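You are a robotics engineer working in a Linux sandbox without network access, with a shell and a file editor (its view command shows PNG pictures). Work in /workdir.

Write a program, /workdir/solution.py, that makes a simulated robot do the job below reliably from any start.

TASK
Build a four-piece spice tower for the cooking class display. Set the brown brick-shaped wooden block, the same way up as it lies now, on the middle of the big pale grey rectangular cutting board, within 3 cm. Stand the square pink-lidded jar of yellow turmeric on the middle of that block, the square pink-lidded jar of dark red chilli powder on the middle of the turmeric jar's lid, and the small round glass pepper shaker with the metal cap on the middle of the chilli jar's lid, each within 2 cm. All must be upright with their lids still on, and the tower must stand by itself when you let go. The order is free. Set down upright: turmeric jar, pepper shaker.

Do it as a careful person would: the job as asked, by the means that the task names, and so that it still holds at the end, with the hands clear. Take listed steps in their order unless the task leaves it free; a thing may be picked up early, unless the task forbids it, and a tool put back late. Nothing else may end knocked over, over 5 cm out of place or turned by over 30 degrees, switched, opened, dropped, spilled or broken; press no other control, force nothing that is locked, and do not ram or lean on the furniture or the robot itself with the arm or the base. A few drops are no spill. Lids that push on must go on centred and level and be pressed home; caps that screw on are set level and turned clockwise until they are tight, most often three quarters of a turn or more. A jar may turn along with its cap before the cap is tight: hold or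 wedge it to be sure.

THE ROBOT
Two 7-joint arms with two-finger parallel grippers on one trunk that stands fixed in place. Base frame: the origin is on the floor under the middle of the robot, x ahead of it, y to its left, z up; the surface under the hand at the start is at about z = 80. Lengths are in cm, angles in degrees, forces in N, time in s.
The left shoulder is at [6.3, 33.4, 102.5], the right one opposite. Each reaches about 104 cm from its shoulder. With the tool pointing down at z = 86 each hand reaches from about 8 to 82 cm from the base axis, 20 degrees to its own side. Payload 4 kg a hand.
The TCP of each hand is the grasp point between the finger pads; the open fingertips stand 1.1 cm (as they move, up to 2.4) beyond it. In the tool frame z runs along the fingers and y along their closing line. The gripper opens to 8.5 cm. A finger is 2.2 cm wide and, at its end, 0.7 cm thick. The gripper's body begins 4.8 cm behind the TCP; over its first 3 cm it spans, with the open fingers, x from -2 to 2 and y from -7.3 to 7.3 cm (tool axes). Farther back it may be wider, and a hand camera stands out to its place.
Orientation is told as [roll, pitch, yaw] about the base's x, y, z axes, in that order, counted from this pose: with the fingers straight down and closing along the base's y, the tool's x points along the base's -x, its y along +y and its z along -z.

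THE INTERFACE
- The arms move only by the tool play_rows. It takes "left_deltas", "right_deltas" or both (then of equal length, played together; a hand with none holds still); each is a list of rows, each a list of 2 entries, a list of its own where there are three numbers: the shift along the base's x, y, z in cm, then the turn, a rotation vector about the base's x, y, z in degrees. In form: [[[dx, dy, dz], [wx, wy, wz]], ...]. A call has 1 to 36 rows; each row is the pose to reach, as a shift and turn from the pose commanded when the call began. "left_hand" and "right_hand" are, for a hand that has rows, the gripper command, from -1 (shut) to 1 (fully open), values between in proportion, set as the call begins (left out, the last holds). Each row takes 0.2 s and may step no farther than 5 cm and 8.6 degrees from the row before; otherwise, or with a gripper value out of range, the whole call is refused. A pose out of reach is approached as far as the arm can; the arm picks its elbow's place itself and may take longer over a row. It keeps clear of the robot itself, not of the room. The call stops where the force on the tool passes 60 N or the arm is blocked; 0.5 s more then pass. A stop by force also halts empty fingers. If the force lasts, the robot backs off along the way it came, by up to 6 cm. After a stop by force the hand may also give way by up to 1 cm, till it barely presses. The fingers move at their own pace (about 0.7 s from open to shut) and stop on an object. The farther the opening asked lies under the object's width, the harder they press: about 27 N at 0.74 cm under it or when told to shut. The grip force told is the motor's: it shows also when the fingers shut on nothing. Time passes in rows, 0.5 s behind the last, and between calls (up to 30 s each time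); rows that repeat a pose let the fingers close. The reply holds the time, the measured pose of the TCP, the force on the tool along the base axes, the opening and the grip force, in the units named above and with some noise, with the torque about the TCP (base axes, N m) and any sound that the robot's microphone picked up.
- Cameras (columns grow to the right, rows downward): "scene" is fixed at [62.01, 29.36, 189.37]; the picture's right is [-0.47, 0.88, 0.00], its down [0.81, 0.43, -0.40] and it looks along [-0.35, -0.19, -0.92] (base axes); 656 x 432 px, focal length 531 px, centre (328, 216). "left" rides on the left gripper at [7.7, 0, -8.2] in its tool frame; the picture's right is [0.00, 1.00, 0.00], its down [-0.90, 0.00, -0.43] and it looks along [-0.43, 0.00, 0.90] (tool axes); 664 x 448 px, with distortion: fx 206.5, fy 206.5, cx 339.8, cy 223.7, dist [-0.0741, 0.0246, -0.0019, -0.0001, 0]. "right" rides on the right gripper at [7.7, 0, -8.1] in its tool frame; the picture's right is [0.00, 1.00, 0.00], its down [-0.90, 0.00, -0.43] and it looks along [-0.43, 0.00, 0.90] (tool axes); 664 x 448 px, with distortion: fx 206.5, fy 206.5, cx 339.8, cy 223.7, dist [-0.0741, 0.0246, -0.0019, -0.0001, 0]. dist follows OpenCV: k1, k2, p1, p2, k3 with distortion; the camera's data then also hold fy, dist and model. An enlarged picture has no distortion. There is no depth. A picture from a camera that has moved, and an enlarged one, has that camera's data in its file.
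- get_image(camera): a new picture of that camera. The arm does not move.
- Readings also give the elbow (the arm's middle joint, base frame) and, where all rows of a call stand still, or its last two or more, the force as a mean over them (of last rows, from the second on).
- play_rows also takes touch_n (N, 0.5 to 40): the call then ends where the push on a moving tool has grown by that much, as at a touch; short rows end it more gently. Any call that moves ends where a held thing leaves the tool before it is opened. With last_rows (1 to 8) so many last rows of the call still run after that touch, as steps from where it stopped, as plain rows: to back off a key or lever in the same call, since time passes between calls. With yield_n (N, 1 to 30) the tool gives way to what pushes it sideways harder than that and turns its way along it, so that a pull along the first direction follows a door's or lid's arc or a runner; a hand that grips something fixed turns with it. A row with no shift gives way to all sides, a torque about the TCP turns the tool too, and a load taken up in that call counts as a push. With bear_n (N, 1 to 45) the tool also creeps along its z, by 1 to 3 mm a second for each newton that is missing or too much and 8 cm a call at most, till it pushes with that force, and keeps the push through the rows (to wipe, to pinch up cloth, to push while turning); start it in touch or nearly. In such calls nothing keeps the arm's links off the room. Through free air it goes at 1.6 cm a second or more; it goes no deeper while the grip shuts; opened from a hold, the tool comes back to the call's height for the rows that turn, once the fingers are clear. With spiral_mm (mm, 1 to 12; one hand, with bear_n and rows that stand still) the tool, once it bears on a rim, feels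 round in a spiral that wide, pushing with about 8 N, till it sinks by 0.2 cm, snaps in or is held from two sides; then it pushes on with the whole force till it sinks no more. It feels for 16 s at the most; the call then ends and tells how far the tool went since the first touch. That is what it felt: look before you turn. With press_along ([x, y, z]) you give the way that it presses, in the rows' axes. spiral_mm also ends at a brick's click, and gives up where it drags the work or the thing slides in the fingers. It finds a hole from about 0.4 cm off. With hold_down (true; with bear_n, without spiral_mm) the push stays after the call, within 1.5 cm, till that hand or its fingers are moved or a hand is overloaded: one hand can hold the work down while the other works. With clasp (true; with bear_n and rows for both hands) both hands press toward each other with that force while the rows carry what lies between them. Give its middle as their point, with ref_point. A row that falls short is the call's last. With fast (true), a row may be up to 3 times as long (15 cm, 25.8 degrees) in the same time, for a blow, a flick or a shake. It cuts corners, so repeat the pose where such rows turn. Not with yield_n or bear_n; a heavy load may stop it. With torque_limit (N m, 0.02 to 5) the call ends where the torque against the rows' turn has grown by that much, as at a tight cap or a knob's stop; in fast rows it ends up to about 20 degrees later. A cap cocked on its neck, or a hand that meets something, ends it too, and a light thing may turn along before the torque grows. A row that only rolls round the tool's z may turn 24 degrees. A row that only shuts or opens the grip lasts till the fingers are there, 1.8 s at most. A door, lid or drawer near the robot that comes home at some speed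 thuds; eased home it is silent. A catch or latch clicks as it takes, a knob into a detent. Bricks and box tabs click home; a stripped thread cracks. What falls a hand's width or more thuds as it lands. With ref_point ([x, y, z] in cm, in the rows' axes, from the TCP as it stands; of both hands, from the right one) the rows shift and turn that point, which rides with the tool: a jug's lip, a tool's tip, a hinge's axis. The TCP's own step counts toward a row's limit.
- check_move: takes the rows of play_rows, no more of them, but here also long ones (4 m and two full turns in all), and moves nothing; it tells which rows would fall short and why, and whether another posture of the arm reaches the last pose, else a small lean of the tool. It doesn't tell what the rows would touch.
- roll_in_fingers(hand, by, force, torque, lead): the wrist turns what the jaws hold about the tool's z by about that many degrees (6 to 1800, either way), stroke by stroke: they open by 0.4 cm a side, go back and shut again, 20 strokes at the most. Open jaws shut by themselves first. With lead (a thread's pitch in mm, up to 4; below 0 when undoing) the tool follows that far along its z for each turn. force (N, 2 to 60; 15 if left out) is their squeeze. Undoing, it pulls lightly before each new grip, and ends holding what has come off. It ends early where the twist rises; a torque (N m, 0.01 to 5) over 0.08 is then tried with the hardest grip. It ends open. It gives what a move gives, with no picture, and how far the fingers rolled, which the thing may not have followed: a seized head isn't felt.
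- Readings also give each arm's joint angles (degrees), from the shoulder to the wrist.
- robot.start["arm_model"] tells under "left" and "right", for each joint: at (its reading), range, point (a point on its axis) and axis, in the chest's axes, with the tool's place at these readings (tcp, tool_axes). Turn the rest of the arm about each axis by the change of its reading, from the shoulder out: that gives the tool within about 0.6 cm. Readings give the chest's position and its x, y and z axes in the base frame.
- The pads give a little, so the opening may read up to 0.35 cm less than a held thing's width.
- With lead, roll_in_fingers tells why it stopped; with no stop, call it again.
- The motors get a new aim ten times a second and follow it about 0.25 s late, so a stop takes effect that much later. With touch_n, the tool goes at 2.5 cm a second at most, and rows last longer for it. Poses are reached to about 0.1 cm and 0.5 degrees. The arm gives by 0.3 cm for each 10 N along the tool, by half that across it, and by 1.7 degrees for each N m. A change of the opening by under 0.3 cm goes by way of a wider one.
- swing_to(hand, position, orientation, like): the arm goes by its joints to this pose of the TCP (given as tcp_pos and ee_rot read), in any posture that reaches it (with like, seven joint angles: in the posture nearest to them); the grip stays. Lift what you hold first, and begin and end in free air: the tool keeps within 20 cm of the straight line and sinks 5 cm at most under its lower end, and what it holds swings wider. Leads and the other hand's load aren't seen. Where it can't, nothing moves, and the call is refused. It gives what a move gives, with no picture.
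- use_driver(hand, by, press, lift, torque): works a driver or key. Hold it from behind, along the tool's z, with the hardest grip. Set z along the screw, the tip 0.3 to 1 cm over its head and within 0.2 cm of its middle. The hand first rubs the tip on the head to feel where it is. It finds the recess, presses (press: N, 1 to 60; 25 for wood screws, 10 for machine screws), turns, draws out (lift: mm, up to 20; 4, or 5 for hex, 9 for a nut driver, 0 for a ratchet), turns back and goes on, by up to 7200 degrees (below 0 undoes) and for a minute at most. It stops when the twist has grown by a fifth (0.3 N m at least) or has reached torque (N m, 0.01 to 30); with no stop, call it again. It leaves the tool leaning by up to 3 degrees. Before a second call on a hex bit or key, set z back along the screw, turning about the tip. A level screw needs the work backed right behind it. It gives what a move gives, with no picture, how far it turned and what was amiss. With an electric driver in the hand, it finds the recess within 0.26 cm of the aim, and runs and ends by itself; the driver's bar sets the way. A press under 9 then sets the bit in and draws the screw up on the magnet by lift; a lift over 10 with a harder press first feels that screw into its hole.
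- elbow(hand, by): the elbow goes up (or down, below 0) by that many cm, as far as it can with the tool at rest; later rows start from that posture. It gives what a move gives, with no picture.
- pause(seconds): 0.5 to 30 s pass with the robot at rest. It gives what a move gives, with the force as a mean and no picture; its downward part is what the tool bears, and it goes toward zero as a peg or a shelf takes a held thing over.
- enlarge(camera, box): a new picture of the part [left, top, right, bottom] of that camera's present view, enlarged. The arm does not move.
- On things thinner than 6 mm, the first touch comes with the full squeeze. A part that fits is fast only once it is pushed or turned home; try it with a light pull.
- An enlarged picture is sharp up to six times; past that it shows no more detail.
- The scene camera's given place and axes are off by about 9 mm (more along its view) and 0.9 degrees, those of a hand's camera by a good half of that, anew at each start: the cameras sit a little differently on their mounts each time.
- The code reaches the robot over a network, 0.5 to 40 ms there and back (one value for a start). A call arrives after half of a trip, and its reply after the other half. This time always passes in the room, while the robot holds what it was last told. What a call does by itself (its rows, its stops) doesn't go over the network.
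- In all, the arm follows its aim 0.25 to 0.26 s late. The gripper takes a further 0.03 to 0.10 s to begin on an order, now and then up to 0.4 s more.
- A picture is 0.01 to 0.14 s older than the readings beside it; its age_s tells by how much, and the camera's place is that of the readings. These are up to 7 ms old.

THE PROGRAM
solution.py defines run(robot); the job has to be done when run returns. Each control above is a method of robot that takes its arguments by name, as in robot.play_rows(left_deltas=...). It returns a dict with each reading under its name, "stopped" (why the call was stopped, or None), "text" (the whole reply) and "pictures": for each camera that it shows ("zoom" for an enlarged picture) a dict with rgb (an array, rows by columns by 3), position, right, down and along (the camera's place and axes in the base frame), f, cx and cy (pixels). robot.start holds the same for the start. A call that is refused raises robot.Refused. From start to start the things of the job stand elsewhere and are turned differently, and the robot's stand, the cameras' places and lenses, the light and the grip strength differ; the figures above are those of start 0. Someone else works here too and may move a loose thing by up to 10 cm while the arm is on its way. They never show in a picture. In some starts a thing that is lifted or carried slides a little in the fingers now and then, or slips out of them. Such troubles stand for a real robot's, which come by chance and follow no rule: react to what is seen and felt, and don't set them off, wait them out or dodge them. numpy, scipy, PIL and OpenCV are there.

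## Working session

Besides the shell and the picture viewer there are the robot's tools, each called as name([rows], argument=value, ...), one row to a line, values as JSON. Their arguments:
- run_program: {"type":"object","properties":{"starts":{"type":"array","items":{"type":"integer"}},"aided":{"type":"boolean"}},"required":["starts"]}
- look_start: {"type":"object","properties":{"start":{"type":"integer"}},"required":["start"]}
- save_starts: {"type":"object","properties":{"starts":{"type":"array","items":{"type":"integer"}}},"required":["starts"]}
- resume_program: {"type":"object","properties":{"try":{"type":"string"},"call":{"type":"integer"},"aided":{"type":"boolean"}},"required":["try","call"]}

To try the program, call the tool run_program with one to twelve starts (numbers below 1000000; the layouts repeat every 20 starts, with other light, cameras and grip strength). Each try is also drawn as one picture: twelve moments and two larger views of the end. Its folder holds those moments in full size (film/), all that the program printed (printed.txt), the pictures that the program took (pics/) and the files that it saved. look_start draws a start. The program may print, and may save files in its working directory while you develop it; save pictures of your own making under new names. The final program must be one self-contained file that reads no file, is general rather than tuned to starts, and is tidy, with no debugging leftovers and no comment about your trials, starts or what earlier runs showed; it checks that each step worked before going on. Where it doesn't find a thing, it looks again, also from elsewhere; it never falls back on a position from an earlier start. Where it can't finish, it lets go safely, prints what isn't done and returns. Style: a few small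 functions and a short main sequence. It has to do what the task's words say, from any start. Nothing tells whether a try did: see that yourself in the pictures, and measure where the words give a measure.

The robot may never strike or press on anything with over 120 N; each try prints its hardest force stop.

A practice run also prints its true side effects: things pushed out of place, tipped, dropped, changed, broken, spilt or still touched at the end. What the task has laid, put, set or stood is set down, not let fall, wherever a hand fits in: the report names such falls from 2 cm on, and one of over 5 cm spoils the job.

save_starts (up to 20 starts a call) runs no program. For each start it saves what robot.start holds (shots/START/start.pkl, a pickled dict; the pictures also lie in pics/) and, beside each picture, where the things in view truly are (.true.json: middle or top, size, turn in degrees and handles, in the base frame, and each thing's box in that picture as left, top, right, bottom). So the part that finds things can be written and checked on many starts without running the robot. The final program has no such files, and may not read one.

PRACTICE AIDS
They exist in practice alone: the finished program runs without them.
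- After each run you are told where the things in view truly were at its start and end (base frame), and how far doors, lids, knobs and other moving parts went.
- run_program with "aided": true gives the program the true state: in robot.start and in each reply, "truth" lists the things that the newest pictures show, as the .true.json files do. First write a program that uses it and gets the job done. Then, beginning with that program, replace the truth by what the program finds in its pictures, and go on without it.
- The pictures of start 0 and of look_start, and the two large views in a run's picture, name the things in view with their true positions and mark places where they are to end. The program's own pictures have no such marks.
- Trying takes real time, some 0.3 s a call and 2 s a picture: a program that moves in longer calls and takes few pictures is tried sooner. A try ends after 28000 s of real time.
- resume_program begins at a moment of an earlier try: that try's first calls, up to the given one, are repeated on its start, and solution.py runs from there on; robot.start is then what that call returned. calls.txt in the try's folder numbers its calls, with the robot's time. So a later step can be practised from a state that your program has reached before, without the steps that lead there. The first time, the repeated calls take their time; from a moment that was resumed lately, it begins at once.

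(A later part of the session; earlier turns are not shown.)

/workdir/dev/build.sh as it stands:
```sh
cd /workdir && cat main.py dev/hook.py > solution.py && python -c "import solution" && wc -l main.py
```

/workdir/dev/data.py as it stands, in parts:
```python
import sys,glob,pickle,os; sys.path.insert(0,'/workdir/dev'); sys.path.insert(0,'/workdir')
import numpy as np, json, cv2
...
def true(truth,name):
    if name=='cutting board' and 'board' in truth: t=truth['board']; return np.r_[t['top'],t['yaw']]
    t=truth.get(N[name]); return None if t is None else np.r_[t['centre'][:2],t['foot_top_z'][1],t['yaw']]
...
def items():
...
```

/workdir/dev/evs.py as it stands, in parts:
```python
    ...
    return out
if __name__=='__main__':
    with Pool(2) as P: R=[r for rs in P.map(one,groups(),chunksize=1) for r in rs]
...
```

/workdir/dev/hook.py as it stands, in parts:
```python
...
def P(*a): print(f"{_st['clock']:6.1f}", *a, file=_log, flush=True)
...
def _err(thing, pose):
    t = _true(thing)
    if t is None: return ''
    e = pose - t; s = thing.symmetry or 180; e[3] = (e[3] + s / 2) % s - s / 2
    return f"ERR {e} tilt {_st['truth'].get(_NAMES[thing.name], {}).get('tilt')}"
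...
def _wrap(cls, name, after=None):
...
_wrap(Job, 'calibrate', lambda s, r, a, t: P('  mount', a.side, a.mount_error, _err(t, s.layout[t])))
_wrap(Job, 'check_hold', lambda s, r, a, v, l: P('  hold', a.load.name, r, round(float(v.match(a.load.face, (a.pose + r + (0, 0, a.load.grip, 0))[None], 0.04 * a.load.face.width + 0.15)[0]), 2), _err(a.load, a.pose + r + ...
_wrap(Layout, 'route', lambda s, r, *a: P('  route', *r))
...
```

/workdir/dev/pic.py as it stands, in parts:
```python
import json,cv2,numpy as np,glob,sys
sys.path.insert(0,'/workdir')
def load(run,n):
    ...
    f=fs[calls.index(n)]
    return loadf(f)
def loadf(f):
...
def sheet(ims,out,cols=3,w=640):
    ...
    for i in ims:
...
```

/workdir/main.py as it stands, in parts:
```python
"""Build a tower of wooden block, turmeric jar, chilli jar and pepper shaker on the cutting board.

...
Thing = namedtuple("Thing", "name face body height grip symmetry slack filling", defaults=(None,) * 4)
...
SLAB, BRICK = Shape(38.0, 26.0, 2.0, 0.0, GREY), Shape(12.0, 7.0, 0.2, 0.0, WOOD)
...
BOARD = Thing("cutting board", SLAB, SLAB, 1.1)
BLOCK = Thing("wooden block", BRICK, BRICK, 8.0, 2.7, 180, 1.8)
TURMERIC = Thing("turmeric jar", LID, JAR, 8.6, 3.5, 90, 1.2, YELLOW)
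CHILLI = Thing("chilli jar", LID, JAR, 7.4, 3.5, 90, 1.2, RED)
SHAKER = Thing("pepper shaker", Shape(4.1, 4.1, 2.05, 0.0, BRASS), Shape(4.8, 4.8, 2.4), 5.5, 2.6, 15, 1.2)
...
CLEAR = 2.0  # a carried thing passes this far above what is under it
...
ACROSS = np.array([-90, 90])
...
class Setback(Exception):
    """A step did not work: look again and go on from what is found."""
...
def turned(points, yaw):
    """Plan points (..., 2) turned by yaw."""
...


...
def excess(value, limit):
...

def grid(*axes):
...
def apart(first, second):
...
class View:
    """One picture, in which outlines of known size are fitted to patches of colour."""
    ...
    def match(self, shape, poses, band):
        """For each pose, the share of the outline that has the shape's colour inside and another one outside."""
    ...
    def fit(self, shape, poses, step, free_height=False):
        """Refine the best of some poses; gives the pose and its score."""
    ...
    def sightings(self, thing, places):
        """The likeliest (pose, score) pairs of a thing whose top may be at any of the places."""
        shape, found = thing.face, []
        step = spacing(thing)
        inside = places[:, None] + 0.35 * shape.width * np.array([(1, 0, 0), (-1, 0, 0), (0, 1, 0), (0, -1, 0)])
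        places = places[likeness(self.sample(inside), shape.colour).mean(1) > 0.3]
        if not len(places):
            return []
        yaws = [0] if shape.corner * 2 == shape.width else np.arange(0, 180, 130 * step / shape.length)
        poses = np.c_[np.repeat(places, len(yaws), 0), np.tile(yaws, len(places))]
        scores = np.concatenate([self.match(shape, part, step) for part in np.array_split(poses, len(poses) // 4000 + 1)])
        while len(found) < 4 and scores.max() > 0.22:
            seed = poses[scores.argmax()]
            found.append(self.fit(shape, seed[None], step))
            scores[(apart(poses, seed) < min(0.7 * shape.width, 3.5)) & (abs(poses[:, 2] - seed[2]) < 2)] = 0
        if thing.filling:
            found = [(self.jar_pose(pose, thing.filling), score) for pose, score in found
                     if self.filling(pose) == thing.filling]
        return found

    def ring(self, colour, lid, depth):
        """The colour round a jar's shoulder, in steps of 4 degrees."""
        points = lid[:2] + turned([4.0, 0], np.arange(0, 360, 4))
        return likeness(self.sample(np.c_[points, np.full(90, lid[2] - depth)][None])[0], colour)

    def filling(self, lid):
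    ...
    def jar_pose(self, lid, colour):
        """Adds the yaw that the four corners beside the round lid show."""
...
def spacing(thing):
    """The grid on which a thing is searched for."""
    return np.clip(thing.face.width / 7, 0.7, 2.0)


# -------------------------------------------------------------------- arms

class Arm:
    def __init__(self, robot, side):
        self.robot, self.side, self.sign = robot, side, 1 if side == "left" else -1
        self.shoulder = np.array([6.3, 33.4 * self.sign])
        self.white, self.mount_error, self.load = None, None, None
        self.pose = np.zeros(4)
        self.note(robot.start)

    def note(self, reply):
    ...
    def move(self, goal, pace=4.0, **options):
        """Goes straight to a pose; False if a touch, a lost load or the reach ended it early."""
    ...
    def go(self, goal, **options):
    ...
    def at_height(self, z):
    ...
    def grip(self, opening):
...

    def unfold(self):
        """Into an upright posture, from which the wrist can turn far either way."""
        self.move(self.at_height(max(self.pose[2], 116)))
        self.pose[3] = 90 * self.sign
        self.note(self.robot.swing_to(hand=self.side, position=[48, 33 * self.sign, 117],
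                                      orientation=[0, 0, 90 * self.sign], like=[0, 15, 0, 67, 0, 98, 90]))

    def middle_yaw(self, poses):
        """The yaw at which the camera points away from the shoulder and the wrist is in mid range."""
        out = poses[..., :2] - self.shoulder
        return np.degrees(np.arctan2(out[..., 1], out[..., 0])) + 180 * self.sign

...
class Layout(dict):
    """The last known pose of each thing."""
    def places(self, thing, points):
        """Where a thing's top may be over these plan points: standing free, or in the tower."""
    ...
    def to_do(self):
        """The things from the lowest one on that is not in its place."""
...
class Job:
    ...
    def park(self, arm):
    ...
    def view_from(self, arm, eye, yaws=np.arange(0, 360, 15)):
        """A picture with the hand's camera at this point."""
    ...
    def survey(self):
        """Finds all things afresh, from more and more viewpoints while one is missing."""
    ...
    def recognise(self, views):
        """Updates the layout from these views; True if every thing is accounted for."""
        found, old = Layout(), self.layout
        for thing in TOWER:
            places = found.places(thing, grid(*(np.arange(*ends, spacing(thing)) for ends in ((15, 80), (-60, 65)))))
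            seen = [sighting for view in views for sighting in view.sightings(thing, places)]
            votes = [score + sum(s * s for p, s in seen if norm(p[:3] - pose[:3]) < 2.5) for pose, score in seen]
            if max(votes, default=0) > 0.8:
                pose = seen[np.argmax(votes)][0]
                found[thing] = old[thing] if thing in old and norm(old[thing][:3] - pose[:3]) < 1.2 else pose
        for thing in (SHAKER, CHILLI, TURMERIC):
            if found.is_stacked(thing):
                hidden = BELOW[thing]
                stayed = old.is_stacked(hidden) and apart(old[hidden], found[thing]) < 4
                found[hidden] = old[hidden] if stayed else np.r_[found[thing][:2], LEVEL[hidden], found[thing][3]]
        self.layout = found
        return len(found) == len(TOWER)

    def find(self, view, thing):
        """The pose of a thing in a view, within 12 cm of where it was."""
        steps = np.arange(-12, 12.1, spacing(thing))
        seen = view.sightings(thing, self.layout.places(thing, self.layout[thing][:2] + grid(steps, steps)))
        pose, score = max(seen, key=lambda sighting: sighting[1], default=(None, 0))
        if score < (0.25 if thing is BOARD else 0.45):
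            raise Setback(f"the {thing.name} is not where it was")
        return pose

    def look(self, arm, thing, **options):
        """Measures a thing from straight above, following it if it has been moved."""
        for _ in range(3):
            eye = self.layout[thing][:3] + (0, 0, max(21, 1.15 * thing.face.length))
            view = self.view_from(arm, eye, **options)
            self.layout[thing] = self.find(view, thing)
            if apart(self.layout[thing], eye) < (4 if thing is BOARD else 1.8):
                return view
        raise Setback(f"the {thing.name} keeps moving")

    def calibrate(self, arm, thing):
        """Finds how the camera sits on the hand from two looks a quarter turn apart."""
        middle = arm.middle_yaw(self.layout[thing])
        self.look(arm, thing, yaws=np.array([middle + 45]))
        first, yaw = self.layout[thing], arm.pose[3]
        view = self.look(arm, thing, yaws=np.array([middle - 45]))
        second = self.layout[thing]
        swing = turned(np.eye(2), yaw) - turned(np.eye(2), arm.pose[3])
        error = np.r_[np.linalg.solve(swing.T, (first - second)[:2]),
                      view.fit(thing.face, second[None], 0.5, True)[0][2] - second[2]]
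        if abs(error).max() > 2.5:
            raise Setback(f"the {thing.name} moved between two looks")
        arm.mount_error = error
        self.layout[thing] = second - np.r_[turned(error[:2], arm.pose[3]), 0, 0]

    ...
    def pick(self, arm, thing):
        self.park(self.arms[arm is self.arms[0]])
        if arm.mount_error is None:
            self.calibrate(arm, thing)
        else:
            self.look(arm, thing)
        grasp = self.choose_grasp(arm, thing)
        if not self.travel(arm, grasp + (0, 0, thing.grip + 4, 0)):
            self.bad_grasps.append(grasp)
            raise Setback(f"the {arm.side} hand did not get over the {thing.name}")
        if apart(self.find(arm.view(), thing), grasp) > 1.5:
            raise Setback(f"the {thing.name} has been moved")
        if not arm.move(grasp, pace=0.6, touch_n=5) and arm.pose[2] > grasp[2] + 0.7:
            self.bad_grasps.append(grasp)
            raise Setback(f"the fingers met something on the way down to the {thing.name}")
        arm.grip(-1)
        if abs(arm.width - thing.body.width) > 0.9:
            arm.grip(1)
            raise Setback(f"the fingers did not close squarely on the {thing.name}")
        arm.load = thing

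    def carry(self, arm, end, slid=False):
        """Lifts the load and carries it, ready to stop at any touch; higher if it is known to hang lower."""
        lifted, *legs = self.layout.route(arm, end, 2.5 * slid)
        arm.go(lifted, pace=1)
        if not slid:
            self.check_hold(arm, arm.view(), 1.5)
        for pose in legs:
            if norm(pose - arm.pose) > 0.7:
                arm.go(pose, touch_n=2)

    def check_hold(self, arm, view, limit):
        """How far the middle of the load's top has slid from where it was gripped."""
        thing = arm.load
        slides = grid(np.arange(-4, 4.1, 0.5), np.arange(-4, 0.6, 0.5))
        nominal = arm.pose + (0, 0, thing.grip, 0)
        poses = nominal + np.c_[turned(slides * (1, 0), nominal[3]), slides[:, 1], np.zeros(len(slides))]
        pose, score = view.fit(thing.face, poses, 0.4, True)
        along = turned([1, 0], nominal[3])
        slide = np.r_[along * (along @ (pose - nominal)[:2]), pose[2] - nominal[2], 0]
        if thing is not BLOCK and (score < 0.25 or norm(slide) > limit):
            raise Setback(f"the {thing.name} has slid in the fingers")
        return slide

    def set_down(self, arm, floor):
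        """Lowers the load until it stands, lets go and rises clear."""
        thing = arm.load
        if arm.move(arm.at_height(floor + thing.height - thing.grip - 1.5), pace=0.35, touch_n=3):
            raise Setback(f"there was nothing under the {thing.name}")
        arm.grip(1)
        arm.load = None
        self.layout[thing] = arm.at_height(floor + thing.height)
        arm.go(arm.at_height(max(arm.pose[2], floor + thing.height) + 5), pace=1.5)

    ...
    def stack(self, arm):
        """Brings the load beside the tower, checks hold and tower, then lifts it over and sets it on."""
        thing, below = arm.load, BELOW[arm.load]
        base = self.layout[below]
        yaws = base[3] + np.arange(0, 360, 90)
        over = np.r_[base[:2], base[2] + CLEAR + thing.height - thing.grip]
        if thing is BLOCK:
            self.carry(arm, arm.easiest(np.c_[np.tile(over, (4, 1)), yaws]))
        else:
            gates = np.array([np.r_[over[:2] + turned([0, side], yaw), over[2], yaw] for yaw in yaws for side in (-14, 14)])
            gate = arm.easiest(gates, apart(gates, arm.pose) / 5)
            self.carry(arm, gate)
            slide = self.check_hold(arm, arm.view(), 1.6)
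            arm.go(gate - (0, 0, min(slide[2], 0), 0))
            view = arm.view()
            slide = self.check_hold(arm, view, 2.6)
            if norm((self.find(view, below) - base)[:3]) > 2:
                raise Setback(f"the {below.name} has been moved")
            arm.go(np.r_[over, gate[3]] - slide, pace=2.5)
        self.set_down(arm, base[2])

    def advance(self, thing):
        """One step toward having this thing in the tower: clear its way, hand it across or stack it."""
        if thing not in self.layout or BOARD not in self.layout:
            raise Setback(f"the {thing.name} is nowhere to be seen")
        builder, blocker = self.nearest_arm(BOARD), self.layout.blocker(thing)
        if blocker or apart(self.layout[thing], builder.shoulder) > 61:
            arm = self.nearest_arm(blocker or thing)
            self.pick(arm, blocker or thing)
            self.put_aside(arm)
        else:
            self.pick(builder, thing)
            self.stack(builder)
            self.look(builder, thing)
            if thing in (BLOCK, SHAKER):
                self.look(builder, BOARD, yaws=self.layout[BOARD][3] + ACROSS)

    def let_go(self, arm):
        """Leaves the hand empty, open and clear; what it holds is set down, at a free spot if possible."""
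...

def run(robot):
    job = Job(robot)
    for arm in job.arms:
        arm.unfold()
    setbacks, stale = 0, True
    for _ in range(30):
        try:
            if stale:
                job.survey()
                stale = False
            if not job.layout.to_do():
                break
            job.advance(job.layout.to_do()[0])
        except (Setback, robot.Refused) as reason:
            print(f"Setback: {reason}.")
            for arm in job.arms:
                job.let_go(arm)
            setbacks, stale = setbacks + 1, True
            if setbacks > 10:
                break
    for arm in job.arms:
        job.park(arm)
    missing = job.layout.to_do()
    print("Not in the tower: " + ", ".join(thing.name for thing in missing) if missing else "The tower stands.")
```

View /tmp/s.png

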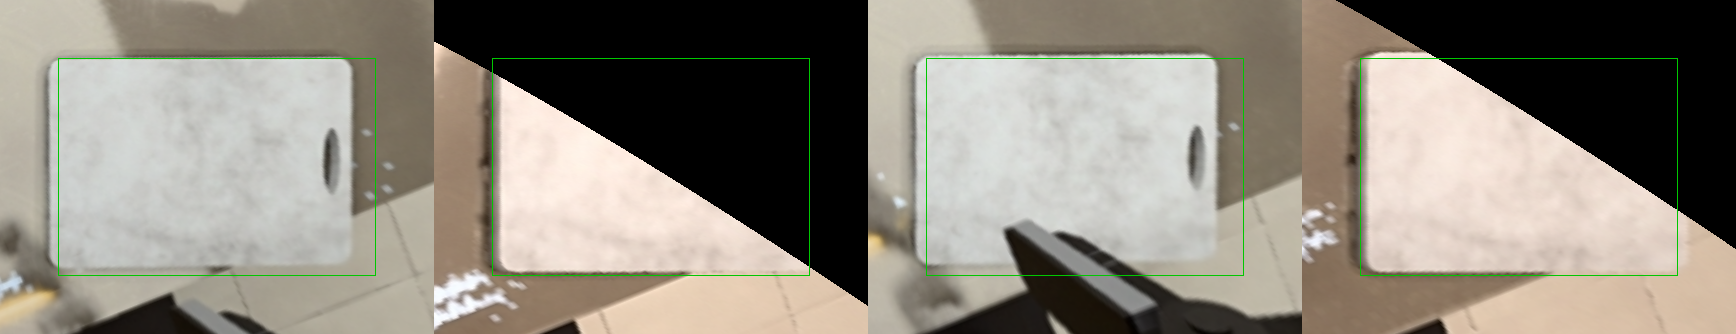

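```bash
cd /workdir && python - <<'E'
s=open('main.py').read()
def cut(a,b,new):
    global s
    i=s.index(a); j=s.index(b,i); s=s[:i]+new+s[j:]
cut('''        if thing.filling:
            found = [(self.jar_pose''','    def ring(','''        return [(self.jar_pose(pose, thing.filling) if thing.filling else pose, score) for pose, score in found]

''')
s=s.replace('''    return np.clip(thing.face.width / 7, 0.7, 2.0)
''','''    return np.clip(thing.face.width / 7, 0.7, 2.0)


def locate(views, thing, places):
    """The pose that the views agree on best, as the clearest of them measures it; None if none shows the thing."""
    seen = [(pose, score - apart(pose, view.eye) / 60) for view in views for pose, score in view.sightings(thing, places)
            if score > (0.3 if thing is BOARD else 0.6) and (not thing.filling or view.filling(pose) is thing.filling)]
    if not seen:
        return None
    poses, clearness = map(np.array, zip(*seen))
    best = poses[sum(excess(view.match(thing.face, poses, 1.0), 0) ** 2 for view in views).argmax()]
    return poses[np.where(norm((poses - best)[:, :3], axis=1) < 0.1 * thing.face.width + 1, clearness, -np.inf).argmax()]
''')
cut('            seen = [sighting for view in views','        for thing in (SHAKER, CHILLI, TURMERIC):','''            pose = locate(views, thing, places)
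            if pose is not None:
                stayed = thing is not BOARD and thing in old and norm((old[thing] - pose)[:3]) < 2
                found[thing] = old[thing] if stayed else pose
''')
cut('    def find(self','    def calibrate(','''    def find(self, view, thing):
        """The pose of a thing in a view, within 12 cm of where it was."""
        last, steps = self.layout[thing], np.arange(-12, 12.1, spacing(thing))
        seen = view.sightings(thing, self.layout.places(thing, last[:2] + grid(steps, steps)))
        if seen:
            rough = max(seen, key=lambda sighting: sighting[1] - 0.03 * apart(sighting[0], last))[0]
            pose, score = view.fit(thing.face, rough[None], 0.7, free_height=True)
            if score > 0.35 + 0.03 * apart(pose, last) and abs(pose[2] - rough[2]) < 2.7:
                return np.r_[pose[:2], rough[2], pose[3]]
        raise Setback(f"the {thing.name} is not where it was")

    def look(self, arm, thing, **options):
        """Measures a thing from straight above, following it if it has been moved."""
        for _ in range(3):
            eye = self.layout[thing][:3] + (0, 0, 21)
            view = self.view_from(arm, eye, **options)
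            self.layout[thing] = self.find(view, thing)
            if apart(self.layout[thing], eye) < 2.2:
                return view
        raise Setback(f"the {thing.name} keeps moving")

''')
s=s.replace("view.fit(thing.face, second[None], 0.5, True)[0][2]","view.fit(thing.face, second[None], 0.7, free_height=True)[0][2]")
cut('    def check_hold(','    def set_down(','''    def check_hold(self, arm, view):
        """Makes sure that the load still sits in the fingers about as it was gripped."""
        thing = arm.load
        out, up = grid(np.arange(-0.75, 0.8, 0.25), np.arange(-4, 0.8, 0.25)).T
        poses = arm.pose + np.c_[np.outer(out, turned([1, 0], arm.pose[3])), thing.grip + up, 0 * up]
        scores = np.mean([view.match(thing.face, poses, band) for band in (0.25, 0.5)], 0)
        if scores[up > -1.5].max() < max(0.3, scores.max() - 0.1) or arm.width < arm.gripped_width - 0.25:
            raise Setback(f"the {thing.name} has slid in the fingers")

''')
s=s.replace("self.check_hold(arm, arm.view(), 1.5)","self.check_hold(arm, arm.view())")
s=s.replace("        arm.load = thing\n","        arm.load, arm.gripped_width = thing, arm.width\n")
s=s.replace("self.white, self.mount_error, self.load = None, None, None","self.white = self.mount_error = self.load = self.gripped_width = None")
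cut('            slide = self.check_hold(arm, arm.view(), 1.6)','        self.set_down(arm, base[2])','''            self.check_hold(arm, arm.view())
            arm.go(gate)
            view = arm.view()
            self.check_hold(arm, view)
            if norm((self.find(view, below) - base)[:3]) > 1.5:
                raise Setback(f"the {below.name} has been moved")
            arm.go(np.r_[over, gate[3]], pace=2.5)
''')
s=s.replace("base[2] + CLEAR + thing.height - thing.grip]","base[2] + CLEAR + 0.5 + thing.height - thing.grip]")
s=s.replace('''            if thing in (BLOCK, SHAKER):
                self.look(builder, BOARD, yaws=self.layout[BOARD][3] + ACROSS)
''','''            if thing is BLOCK:
                self.survey()
''')
s=s.replace('BLOCK = Thing("wooden block", BRICK, BRICK, 8.0, 2.7, 180, 1.8)','BLOCK = Thing("wooden block", BRICK, BRICK, 8.0, 2.7, 180, 1.7)')
open('main.py','w').write(s)
E
cat > dev/evf.py <<'E'
import sys; sys.path.insert(0,'/workdir/dev')
from data import *
import time
from multiprocessing import Pool
import main as M
if len(sys.argv)>2: exec(sys.argv[2],M.__dict__)
cv2.setNumThreads(1)
T={t.name:t for t in M.TOWER}
want=sys.argv[1].split(',')
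def one(it):
    res=[]
    asked=[(k,n) for k,n in it['asked'] if ((k+':'+n.split()[0]) in want or k in want) and n!='cutting board']
    if not asked: return res
    v=M.View(loadf(it['file']),it['white'],it['shift'])
    J=M.Job.__new__(M.Job)
    for kind,name in asked:
        t=true(it['truth'],name); th=T[name]
        if t is None: continue
        if kind=='find':
            L=M.Layout(); b=true(it['truth'],'cutting board')
            if b is not None: L[M.BOARD]=b
            elif t[2]>80.5+th.height: L[M.BOARD]=np.r_[t[:2],81.1,0]
            L[th]=t+np.r_[np.random.default_rng(it['n']).uniform(-0.7,0.7,2),0,0]; J.layout=L
            ctx='gate' if it['load'] else 'hover' if v.eye[2]-t[2]<16 else 'look' if np.any(it['shift']) else 'uncal'
            try:
                p=J.find(v,th); f,s=v.fit(th.face,p[None],0.7,True); sy=th.symmetry
                res.append((it['run'],it['n'],ctx,name,s,M.norm((p-t)[:3]),abs((p[3]-t[3]+sy/2)%sy-sy/2)*(th is not M.SHAKER),f[2]-t[2]))
            except M.Setback: res.append((it['run'],it['n'],ctx,name,0,9,0,0))
        else:
            class A: pose=it['pose']; load=th; width=it['width']; gripped_width=0
            slid=t[2]-it['pose'][2]-th.grip<-1.5
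            try: J.check_hold(A,v); al=False
            except M.Setback: al=True
            res.append((it['run'],it['n'],'hold',name,1,9*(al!=slid),0,0))
    return res
if __name__=='__main__':
    t0=time.time()
    with Pool(2) as P: R=[r for rs in P.map(one,items(),chunksize=8) for r in rs]
    for key in sorted({r[2:4] for r in R}):
        r=[x for x in R if x[2:4]==key]; a=np.array([x[4:] for x in r],float)
        print(key[0],key[1][:6],len(r),'score',np.percentile(a[:,0],[0,5,50]),'err',np.percentile(a[:,1],[50,90]),'yaw',np.percentile(a[:,2],[90,100]),'dz',np.percentile(a[:,3],[0,50,100]),[(r[i][0],r[i][1],round(float(a[i,1]),1)) for i in np.argsort(-a[:,1])[:3] if a[i,1]>0.8])
    print(round(time.time()-t0),'s')
E
python dev/evf.py find,hold
```

```text
gate chilli 25 score [0.   0.95 0.97] err [0.4  0.71] yaw [12.82 31.29] dz [0.   0.57 0.7 ] [('015_210', 123, 9.0)]
gate turmer 26 score [0.69 0.95 0.98] err [0.27 0.44] yaw [5.84 8.08] dz [0.04 0.39 1.05] [('015_394', 122, 0.9)]
gate wooden 26 score [0.65 0.81 0.95] err [0.3  0.71] yaw [0.83 1.32] dz [-0.35  0.02  0.39] [('015_394', 85, 1.3), ('015_210', 46, 1.0)]
hold chilli 94 score [1. 1. 1.] err [0. 0.] yaw [0. 0.] dz [0. 0. 0.] []
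hold pepper 95 score [1. 1. 1.] err [0. 0.] yaw [0. 0.] dz [0. 0. 0.] []
hold turmer 98 score [1. 1. 1.] err [0. 0.] yaw [0. 0.] dz [0. 0. 0.] []
hold wooden 52 score [1. 1. 1.] err [0. 0.] yaw [0. 0.] dz [0. 0. 0.] []
hover chilli 57 score [0.95 0.96 0.98] err [0.21 0.43] yaw [ 2.16 11.25] dz [-0.31  0.31  0.96] []
hover pepper 59 score [0.81 0.85 0.89] err [0.21 0.33] yaw [0. 0.] dz [-0.22  0.22  1.01] [('015_394', 151, 0.9)]
hover turmer 60 score [0.95 0.96 0.98] err [0.22 0.4 ] yaw [2.89 3.63] dz [-0.31  0.17  0.96] [('015_394', 76, 0.9), ('015_394', 55, 0.8)]
hover wooden 65 score [0.73 0.83 0.96] err [0.26 0.39] yaw [0.82 1.09] dz [-0.96  0.04  0.44] [('009_203', 251, 1.6), ('009_203', 273, 1.5), ('009_203', 295, 1.4)]
look chilli 80 score [0.41 0.95 0.98] err [0.13 0.4 ] yaw [1.89 4.45] dz [-0.26  0.22  0.92] [('015_394', 110, 1.0), ('015_394', 128, 0.9)]
look pepper 84 score [0.64 0.88 0.92] err [0.16 0.42] yaw [0. 0.] dz [-0.44  0.31  1.05] [('015_394', 166, 0.9), ('015_394', 148, 0.9)]
look turmer 66 score [0.85 0.97 0.98] err [0.14 0.44] yaw [1.17 1.91] dz [-0.61 -0.17  0.18] [('015_394', 91, 1.0), ('015_394', 74, 1.0), ('015_394', 53, 0.9)]
look wooden 82 score [0.98 0.99 1.  ] err [0.14 0.34] yaw [0.99 1.41] dz [-1.09 -0.13  0.13] [('009_203', 271, 1.5), ('009_203', 249, 1.5), ('009_203', 293, 1.4)]
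uncal chilli 17 score [0.95 0.96 0.98] err [0.41 0.47] yaw [0.67 3.01] dz [-1.01  0.13  0.22] []
uncal turmer 40 score [0.95 0.97 0.98] err [0.47 0.99] yaw [1.54 2.95] dz [-2.23 -1.05  0.48] [('008_208', 38, 1.2), ('015_320', 66, 1.1), ('008_208', 36, 1.0)]
uncal wooden 71 score [0.95 0.99 1.  ] err [0.47 0.84] yaw [0.58 0.94] dz [-1.93 -0.74  0.79] [('008_215', 17, 1.0), ('009_215', 17, 1.0), ('008_215', 15, 0.9)]
125 s
```

```bash
cd /workdir && python - <<'E'
s=open('main.py').read()
def cut(a,b,new):
    global s
    i=s.index(a); j=s.index(b,i) if b else len(s); s=s[:i]+new+s[j:]
s=s.replace("abs(pose[2] - rough[2]) < 2.7","abs(pose[2] - rough[2]) < 3.5").replace("if abs(error).max() > 2.5:","if norm(error[:2]) > 2.5:")
cut('    def unfold(self):','    def middle_yaw','''    def unfold(self):
        """Into an upright posture, from which the wrist can turn far either way."""
        self.move(self.at_height(max(self.pose[2], 116)))
        reply = self.robot.swing_to(hand=self.side, position=[48, 33 * self.sign, 117],
                                    orientation=[0, 0, 90 * self.sign], like=[0, 15, 0, 67, 0, 98, 90])
        self.pose[3], self.unfolded = 90 * self.sign, True
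        self.note(reply)

''')
s=s.replace("        self.pose = np.zeros(4)\n","        self.pose, self.unfolded = np.zeros(4), False\n")
cut('def run(robot):',None,'''    def build(self):
        for arm in self.arms:
            if not arm.unfolded:
                arm.unfold()
        self.survey()
        for _ in range(16):
            if self.layout.to_do():
                self.advance(self.layout.to_do()[0])


def run(robot):
    job = Job(robot)
    for _ in range(14):
        try:
            job.build()
            break
        except (Setback, robot.Refused) as reason:
            print(f"Setback: {reason}.")
            for arm in job.arms:
                job.let_go(arm)
    for arm in job.arms:
        job.park(arm)
    missing = job.layout.to_do()
    print("Not in the tower: " + ", ".join(thing.name for thing in missing) if missing else "The tower stands.")
''')
s=s.replace("        arm.grip(1)\n\n\n    def build","        arm.grip(1)\n\n    def build")
open('main.py','w').write(s)
h=open('dev/hook.py').read()
i=h.index("_wrap(Job, 'check_hold'"); j=h.index('\n',i)
h=h[:i]+"_wrap(Job, 'check_hold', lambda s, r, a, v: P('  hold', a.load.name, _err(a.load, a.pose + (0, 0, a.load.grip, 0))))"+h[j:]
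open('dev/hook.py','w').write(h)
E
sh dev/build.sh
cat > dev/res.py <<'E'
import sys,glob,re
for f in sorted(glob.glob(f'/workdir/runs/{sys.argv[1]}*/log.txt')):
    L=open(f).read().splitlines()
    print('==',f.split('/')[-2][-4:],L[-1],'| advances',sum('ADVANCE' in l for l in L),'stacks',sum(' STACK' in l for l in L))
    for i,l in enumerate(L):
        if 'SETBACK' in l or 'Traceback' in l:
            prev=[k for k in L[:i] if re.match(r' *[\d.]+ +\d+ [lr] ',k)][-1]
            print('   ',re.sub(r' +',' ',l)[:90],'|',re.sub(r' q \[.*?\]','',re.sub(r' +',' ',prev))[:110])
E
```

```text
585 main.py
```

run_program(starts=[210,315,394,203,364,307,310,397,338,329,322,337], aided=true)

```text
start 210: the program ran to its end; ended at 528 s after 270 calls; force stops 0; side effects: none; picture: runs/016_start210/film.png
truly, at the start (base frame, cm): wooden display block middle [51.3, 5.9, 84.0], turned 90.0 degrees; board top [44.2, 33.5, 81.1], turned 12.0 degrees; turmeric jar middle [40.0, -17.0, 84.1], turned 90.0 degrees; chilli powder jar middle [65.0, -1.5, 83.5], turned 110.0 degrees; turmeric jar lid middle [40.0, -17.0, 87.6], turned 90.0 degrees; pepper shaker middle [55.0, -21.0, 82.6], turned 90.0 degrees; chilli powder jar lid middle [65.0, -1.5, 86.4], turned 110.0 degrees; shaker lid middle [55.0, -21.0, 84.9], turned 90.0 degrees; plastic board middle [44.2, 33.5, 80.5], turned 12.0 degrees
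truly, at the end (base frame, cm): wooden display block middle [44.5, 33.7, 85.1], turned 102.0 degrees; board top [44.2, 33.5, 81.1], turned 12.0 degrees; turmeric jar middle [44.7, 33.7, 93.2], turned -170.0 degrees; chilli powder jar middle [44.7, 33.8, 101.2], turned -172.0 degrees; pepper shaker middle [44.7, 33.4, 107.7], turned -131.0 degrees; chilli powder jar lid middle [44.7, 33.8, 104.1], turned -172.0 degrees; shaker lid middle [44.7, 33.4, 110.0], turned -131.0 degrees; plastic board middle [44.2, 33.5, 80.5], turned 12.0 degrees
Setback: the chilli jar is not where it was.
Setback: the chilli jar is not where it was.
Setback: the chilli jar has been moved.
Setback: the chilli jar is not where it was.
The tower stands.

start 315: the program ran to its end; ended at 314 s after 151 calls; force stops 0; side effects: none; picture: runs/016_start315/film.png
truly, at the start (base frame, cm): wooden display block middle [28.8, -9.3, 84.0], turned 90.0 degrees; board top [55.8, 35.4, 81.1], turned 15.0 degrees; turmeric jar middle [40.0, -22.0, 84.1], turned 90.0 degrees; chilli powder jar middle [65.0, -6.5, 83.5], turned 110.0 degrees; turmeric jar lid middle [40.0, -22.0, 87.6], turned 90.0 degrees; pepper shaker middle [55.0, -26.0, 82.6], turned 90.0 degrees; chilli powder jar lid middle [65.0, -6.5, 86.4], turned 110.0 degrees; shaker lid middle [55.0, -26.0, 84.9], turned 90.0 degrees; plastic board middle [55.8, 35.4, 80.5], turned 15.0 degrees
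truly, at the end (base frame, cm): wooden display block middle [55.0, 34.3, 85.1], turned 104.0 degrees; board top [55.8, 35.4, 81.1], turned 15.0 degrees; turmeric jar middle [54.9, 34.5, 93.2], turned 103.0 degrees; chilli powder jar middle [54.9, 34.8, 101.2], turned -166.0 degrees; turmeric jar lid middle [54.9, 34.5, 96.7], turned 103.0 degrees; pepper shaker middle [55.0, 34.9, 107.7], turned 133.0 degrees; chilli powder jar lid middle [54.9, 34.8, 104.1], turned -166.0 degrees; shaker lid middle [55.0, 34.9, 110.0], turned 133.0 degrees
The tower stands.

start 394: the program ran to its end; ended at 309 s after 153 calls; force stops 0; side effects: none; picture: runs/016_start394/film.png
truly, at the start (base frame, cm): wooden display block middle [48.3, -6.6, 84.0], turned 90.0 degrees; board top [47.7, 34.1, 81.1], turned 95.0 degrees; turmeric jar middle [40.0, -22.0, 84.1], turned 90.0 degrees; chilli powder jar middle [65.0, -6.5, 83.5], turned 110.0 degrees; turmeric jar lid middle [40.0, -22.0, 87.6], turned 90.0 degrees; pepper shaker middle [55.0, -26.0, 82.6], turned 90.0 degrees; chilli powder jar lid middle [65.0, -6.5, 86.4], turned 110.0 degrees; shaker lid middle [55.0, -26.0, 84.9], turned 90.0 degrees; plastic board middle [47.7, 34.1, 80.5], turned 95.0 degrees
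truly, at the end (base frame, cm): wooden display block middle [47.2, 33.4, 85.1], turned 95.0 degrees; board top [47.7, 34.1, 81.1], turned 95.0 degrees; turmeric jar middle [47.1, 33.4, 93.2], turned 96.0 degrees; chilli powder jar middle [47.0, 33.4, 101.2], turned -172.0 degrees; pepper shaker middle [47.0, 33.4, 107.7], turned 128.0 degrees; chilli powder jar lid middle [47.0, 33.4, 104.1], turned -172.0 degrees; shaker lid middle [47.0, 33.4, 110.0], turned 128.0 degrees; plastic board middle [47.7, 34.1, 80.5], turned 95.0 degrees
The tower stands.

start 203: the program ran to its end; ended at 352 s after 179 calls; force stops 0; side effects: none; picture: runs/016_start203/film.png
truly, at the start (base frame, cm): wooden display block middle [28.2, -13.1, 84.0], turned 90.0 degrees; board top [38.9, 21.8, 81.1], turned -175.0 degrees; turmeric jar middle [40.0, -27.0, 84.1], turned 90.0 degrees; chilli powder jar middle [65.0, -11.5, 83.5], turned 110.0 degrees; turmeric jar lid middle [40.0, -27.0, 87.6], turned 90.0 degrees; pepper shaker middle [55.0, -31.0, 82.6], turned 90.0 degrees; chilli powder jar lid middle [65.0, -11.5, 86.4], turned 110.0 degrees; shaker lid middle [55.0, -31.0, 84.9], turned 90.0 degrees; plastic board middle [38.9, 21.8, 80.5], turned -175.0 degrees; bamboo tray stand middle [84.8, -4.4, 92.3], turned 130.0 degrees
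truly, at the end (base frame, cm): wooden display block middle [38.9, 21.3, 85.1], turned 94.0 degrees; board top [38.9, 21.8, 81.1], turned -175.0 degrees; turmeric jar middle [38.9, 21.1, 93.2], turned 94.0 degrees; chilli powder jar middle [39.0, 21.0, 101.2], turned -177.0 degrees; turmeric jar lid middle [38.9, 21.1, 96.7], turned 94.0 degrees; pepper shaker middle [39.3, 21.0, 107.7], turned 127.0 degrees; chilli powder jar lid middle [39.0, 21.0, 104.1], turned -177.0 degrees; shaker lid middle [39.3, 21.0, 110.0], turned 127.0 degrees
Setback: the wooden block has slid in the fingers.
The tower stands.

start 364: the program ran to its end; ended at 574 s after 301 calls; force stops 0; side effects: none; picture: runs/016_start364/film.png
truly, at the start (base frame, cm): wooden display block middle [49.2, -15.2, 84.0], turned 90.0 degrees; board top [33.4, 52.8, 81.1], turned 112.0 degrees; turmeric jar middle [35.0, -22.0, 84.1], turned 90.0 degrees; chilli powder jar middle [60.0, -6.5, 83.5], turned 110.0 degrees; turmeric jar lid middle [35.0, -22.0, 87.6], turned 90.0 degrees; pepper shaker middle [50.0, -26.0, 82.6], turned 90.0 degrees; chilli powder jar lid middle [60.0, -6.5, 86.4], turned 110.0 degrees; shaker lid middle [50.0, -26.0, 84.9], turned 90.0 degrees; bamboo tray stand middle [79.8, 0.6, 92.3], turned 130.0 degrees
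truly, at the end (base frame, cm): wooden display block middle [34.0, 52.7, 85.1], turned -158.0 degrees; board top [33.4, 52.8, 81.1], turned 112.0 degrees; turmeric jar middle [34.2, 52.5, 93.2], turned 112.0 degrees; chilli powder jar middle [34.5, 52.6, 101.2], turned -159.0 degrees; turmeric jar lid middle [34.2, 52.5, 96.7], turned 112.0 degrees; pepper shaker middle [34.6, 52.7, 107.7], turned 142.0 degrees; chilli powder jar lid middle [34.5, 52.6, 104.1], turned -159.0 degrees; shaker lid middle [34.6, 52.7, 110.0], turned 142.0 degrees; plastic board middle [33.4, 52.8, 80.5], turned 112.0 degrees
Setback: the chilli jar has slid in the fingers.
Setback: the chilli jar has slid in the fingers.
Setback: the right hand was held up or lost its load.
Setback: the pepper shaker has slid in the fingers.
The tower stands.

start 307: the program ran to its end; ended at 395 s after 204 calls; force stops 0; side effects: none; picture: runs/016_start307/film.png
truly, at the start (base frame, cm): wooden display block middle [24.1, -7.0, 84.0], turned 90.0 degrees; board top [38.2, 46.1, 81.1], turned -81.0 degrees; turmeric jar middle [35.0, -22.0, 84.1], turned 90.0 degrees; chilli powder jar middle [60.0, -6.5, 83.5], turned 110.0 degrees; turmeric jar lid middle [35.0, -22.0, 87.6], turned 90.0 degrees; pepper shaker middle [50.0, -26.0, 82.6], turned 90.0 degrees; chilli powder jar lid middle [60.0, -6.5, 86.4], turned 110.0 degrees; shaker lid middle [50.0, -26.0, 84.9], turned 90.0 degrees; bamboo tray stand middle [79.8, 0.6, 92.3], turned 130.0 degrees
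truly, at the end (base frame, cm): wooden display block middle [38.4, 45.8, 85.1], turned 100.0 degrees; board top [38.2, 46.1, 81.1], turned -81.0 degrees; turmeric jar middle [38.6, 45.7, 93.2], turned 100.0 degrees; chilli powder jar middle [38.8, 45.8, 101.2], turned -170.0 degrees; turmeric jar lid middle [38.6, 45.7, 96.7], turned 100.0 degrees; pepper shaker middle [38.8, 46.1, 107.7], turned 124.0 degrees; chilli powder jar lid middle [38.8, 45.8, 104.1], turned -170.0 degrees; shaker lid middle [38.8, 46.1, 110.0], turned 124.0 degrees; plastic board middle [38.2, 46.1, 80.5], turned -81.0 degrees
Setback: the left hand was held up or lost its load.
Setback: the turmeric jar has slid in the fingers.
The tower stands.

start 310: the program ran to its end; ended at 410 s after 226 calls; force stops 0; side effects: none; picture: runs/016_start310/film.png
truly, at the start (base frame, cm): wooden display block middle [51.3, 5.9, 84.0], turned 90.0 degrees; board top [44.2, 33.5, 81.1], turned 12.0 degrees; turmeric jar middle [40.0, -17.0, 84.1], turned 90.0 degrees; chilli powder jar middle [65.0, -1.5, 83.5], turned 110.0 degrees; turmeric jar lid middle [40.0, -17.0, 87.6], turned 90.0 degrees; pepper shaker middle [55.0, -21.0, 82.6], turned 90.0 degrees; chilli powder jar lid middle [65.0, -1.5, 86.4], turned 110.0 degrees; shaker lid middle [55.0, -21.0, 84.9], turned 90.0 degrees; plastic board middle [44.2, 33.5, 80.5], turned 12.0 degrees
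truly, at the end (base frame, cm): wooden display block middle [45.3, 34.0, 85.1], turned 102.0 degrees; board top [44.2, 33.5, 81.1], turned 12.0 degrees; turmeric jar middle [44.9, 33.8, 93.2], turned -168.0 degrees; chilli powder jar middle [45.0, 34.0, 101.2], turned -168.0 degrees; pepper shaker middle [45.2, 34.0, 107.7], turned -123.0 degrees; chilli powder jar lid middle [45.0, 34.0, 104.1], turned -168.0 degrees; shaker lid middle [45.2, 34.0, 110.0], turned -123.0 degrees; plastic board middle [44.2, 33.5, 80.5], turned 12.0 degrees
Setback: the left hand was held up or lost its load.
Setback: the left hand was held up or lost its load.
Setback: the left hand was held up or lost its load.
The tower stands.

start 397: the program ran to its end; ended at 347 s after 182 calls; force stops 0; side effects: none; picture: runs/016_start397/film.png
truly, at the start (base frame, cm): wooden display block middle [41.5, -9.1, 84.0], turned 90.0 degrees; board top [45.4, 24.7, 81.1], turned 61.0 degrees; turmeric jar middle [40.0, -27.0, 84.1], turned 90.0 degrees; chilli powder jar middle [65.0, -11.5, 83.5], turned 110.0 degrees; turmeric jar lid middle [40.0, -27.0, 87.6], turned 90.0 degrees; pepper shaker middle [55.0, -31.0, 82.6], turned 90.0 degrees; chilli powder jar lid middle [65.0, -11.5, 86.4], turned 110.0 degrees; shaker lid middle [55.0, -31.0, 84.9], turned 90.0 degrees; plastic board middle [45.4, 24.7, 80.5], turned 61.0 degrees; spare gas stove middle [87.6, -53.4, 84.9], turned 0.0 degrees
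truly, at the end (base frame, cm): wooden display block middle [45.8, 24.8, 85.1], turned 151.0 degrees; board top [45.4, 24.7, 81.1], turned 61.0 degrees; turmeric jar middle [45.9, 24.8, 93.2], turned 151.0 degrees; chilli powder jar middle [46.0, 24.9, 101.2], turned 151.0 degrees; turmeric jar lid middle [45.9, 24.8, 96.7], turned 151.0 degrees; pepper shaker middle [46.0, 24.9, 107.7], turned 106.0 degrees; chilli powder jar lid middle [46.0, 24.9, 104.1], turned 151.0 degrees; shaker lid middle [46.0, 24.9, 110.0], turned 106.0 degrees
Setback: the left hand was held up or lost its load.
The tower stands.

start 338: the program ran to its end; ended at 284 s after 152 calls; force stops 0; side effects: none; picture: runs/016_start338/film.png
truly, at the start (base frame, cm): wooden display block middle [47.8, -6.0, 84.0], turned 90.0 degrees; board top [49.9, 31.9, 81.1], turned 75.0 degrees; turmeric jar middle [40.0, -22.0, 84.1], turned 90.0 degrees; chilli powder jar middle [65.0, -6.5, 83.5], turned 110.0 degrees; turmeric jar lid middle [40.0, -22.0, 87.6], turned 90.0 degrees; pepper shaker middle [55.0, -26.0, 82.6], turned 90.0 degrees; chilli powder jar lid middle [65.0, -6.5, 86.4], turned 110.0 degrees; shaker lid middle [55.0, -26.0, 84.9], turned 90.0 degrees
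truly, at the end (base frame, cm): wooden display block middle [50.1, 31.8, 85.1], turned 166.0 degrees; board top [49.9, 31.9, 81.1], turned 75.0 degrees; turmeric jar middle [49.8, 31.9, 93.2], turned 76.0 degrees; chilli powder jar middle [50.0, 31.8, 101.2], turned 166.0 degrees; turmeric jar lid middle [49.8, 31.9, 96.7], turned 76.0 degrees; pepper shaker middle [50.1, 31.6, 107.7], turned 107.0 degrees; chilli powder jar lid middle [50.0, 31.8, 104.1], turned 166.0 degrees; shaker lid middle [50.1, 31.6, 110.0], turned 107.0 degrees
The tower stands.

start 329: the program ran to its end; ended at 331 s after 153 calls; force stops 0; side effects: none; picture: runs/016_start329/film.png
truly, at the start (base frame, cm): wooden display block middle [31.1, -21.2, 84.0], turned 90.0 degrees; board top [34.2, 37.4, 81.1], turned 93.0 degrees; turmeric jar middle [40.0, -22.0, 84.1], turned 90.0 degrees; chilli powder jar middle [65.0, -6.5, 83.5], turned 110.0 degrees; turmeric jar lid middle [40.0, -22.0, 87.6], turned 90.0 degrees; pepper shaker middle [55.0, -26.0, 82.6], turned 90.0 degrees; chilli powder jar lid middle [65.0, -6.5, 86.4], turned 110.0 degrees; shaker lid middle [55.0, -26.0, 84.9], turned 90.0 degrees; plastic board middle [34.2, 37.4, 80.5], turned 93.0 degrees
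truly, at the end (base frame, cm): wooden display block middle [34.9, 38.4, 85.1], turned 93.0 degrees; board top [34.2, 37.4, 81.1], turned 93.0 degrees; turmeric jar middle [35.0, 38.4, 93.2], turned 93.0 degrees; chilli powder jar middle [35.3, 38.5, 101.2], turned -177.0 degrees; turmeric jar lid middle [35.0, 38.4, 96.7], turned 93.0 degrees; pepper shaker middle [35.4, 38.5, 107.7], turned 122.0 degrees; chilli powder jar lid middle [35.3, 38.5, 104.1], turned -177.0 degrees; shaker lid middle [35.4, 38.5, 110.0], turned 122.0 degrees; plastic board middle [34.2, 37.4, 80.5], turned 93.0 degrees
The tower stands.

start 322: the program ran to its end; ended at 328 s after 151 calls; force stops 0; side effects: none; picture: runs/016_start322/film.png
truly, at the start (base frame, cm): wooden display block middle [27.1, -6.7, 84.0], turned 90.0 degrees; board top [37.7, 40.8, 81.1], turned 98.0 degrees; turmeric jar middle [40.0, -27.0, 84.1], turned 90.0 degrees; chilli powder jar middle [65.0, -11.5, 83.5], turned 110.0 degrees; turmeric jar lid middle [40.0, -27.0, 87.6], turned 90.0 degrees; pepper shaker middle [55.0, -31.0, 82.6], turned 90.0 degrees; chilli powder jar lid middle [65.0, -11.5, 86.4], turned 110.0 degrees; shaker lid middle [55.0, -31.0, 84.9], turned 90.0 degrees
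truly, at the end (base frame, cm): wooden display block middle [38.1, 40.9, 85.1], turned 98.0 degrees; board top [37.7, 40.8, 81.1], turned 98.0 degrees; turmeric jar middle [37.7, 41.5, 93.2], turned 98.0 degrees; chilli powder jar middle [37.7, 41.5, 101.2], turned -172.0 degrees; turmeric jar lid middle [37.7, 41.5, 96.7], turned 98.0 degrees; pepper shaker middle [37.9, 41.4, 107.7], turned 128.0 degrees; chilli powder jar lid middle [37.7, 41.5, 104.1], turned -172.0 degrees; shaker lid middle [37.9, 41.4, 110.0], turned 128.0 degrees; plastic board middle [37.7, 40.8, 80.5], turned 98.0 degrees
The tower stands.

start 337: the program ran to its end; ended at 416 s after 236 calls; force stops 0; side effects: none; picture: runs/016_start337/film.png
truly, at the start (base frame, cm): wooden display block middle [41.5, -9.1, 84.0], turned 90.0 degrees; board top [45.4, 24.7, 81.1], turned 61.0 degrees; turmeric jar middle [40.0, -27.0, 84.1], turned 90.0 degrees; chilli powder jar middle [65.0, -11.5, 83.5], turned 110.0 degrees; turmeric jar lid middle [40.0, -27.0, 87.6], turned 90.0 degrees; pepper shaker middle [55.0, -31.0, 82.6], turned 90.0 degrees; chilli powder jar lid middle [65.0, -11.5, 86.4], turned 110.0 degrees; shaker lid middle [55.0, -31.0, 84.9], turned 90.0 degrees; plastic board middle [45.4, 24.7, 80.5], turned 61.0 degrees
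truly, at the end (base frame, cm): wooden display block middle [45.2, 24.9, 85.1], turned 151.0 degrees; board top [45.4, 24.7, 81.1], turned 61.0 degrees; turmeric jar middle [45.1, 24.7, 93.2], turned 151.0 degrees; chilli powder jar middle [45.3, 24.6, 101.2], turned 152.0 degrees; turmeric jar lid middle [45.1, 24.7, 96.7], turned 151.0 degrees; pepper shaker middle [45.4, 24.6, 107.7], turned 101.0 degrees; chilli powder jar lid middle [45.3, 24.6, 104.1], turned 152.0 degrees; shaker lid middle [45.4, 24.6, 110.0], turned 101.0 degrees
Setback: the left hand was held up or lost its load.
Setback: the right hand was held up or lost its load.
Setback: the pepper shaker has slid in the fingers.
The tower stands.
```

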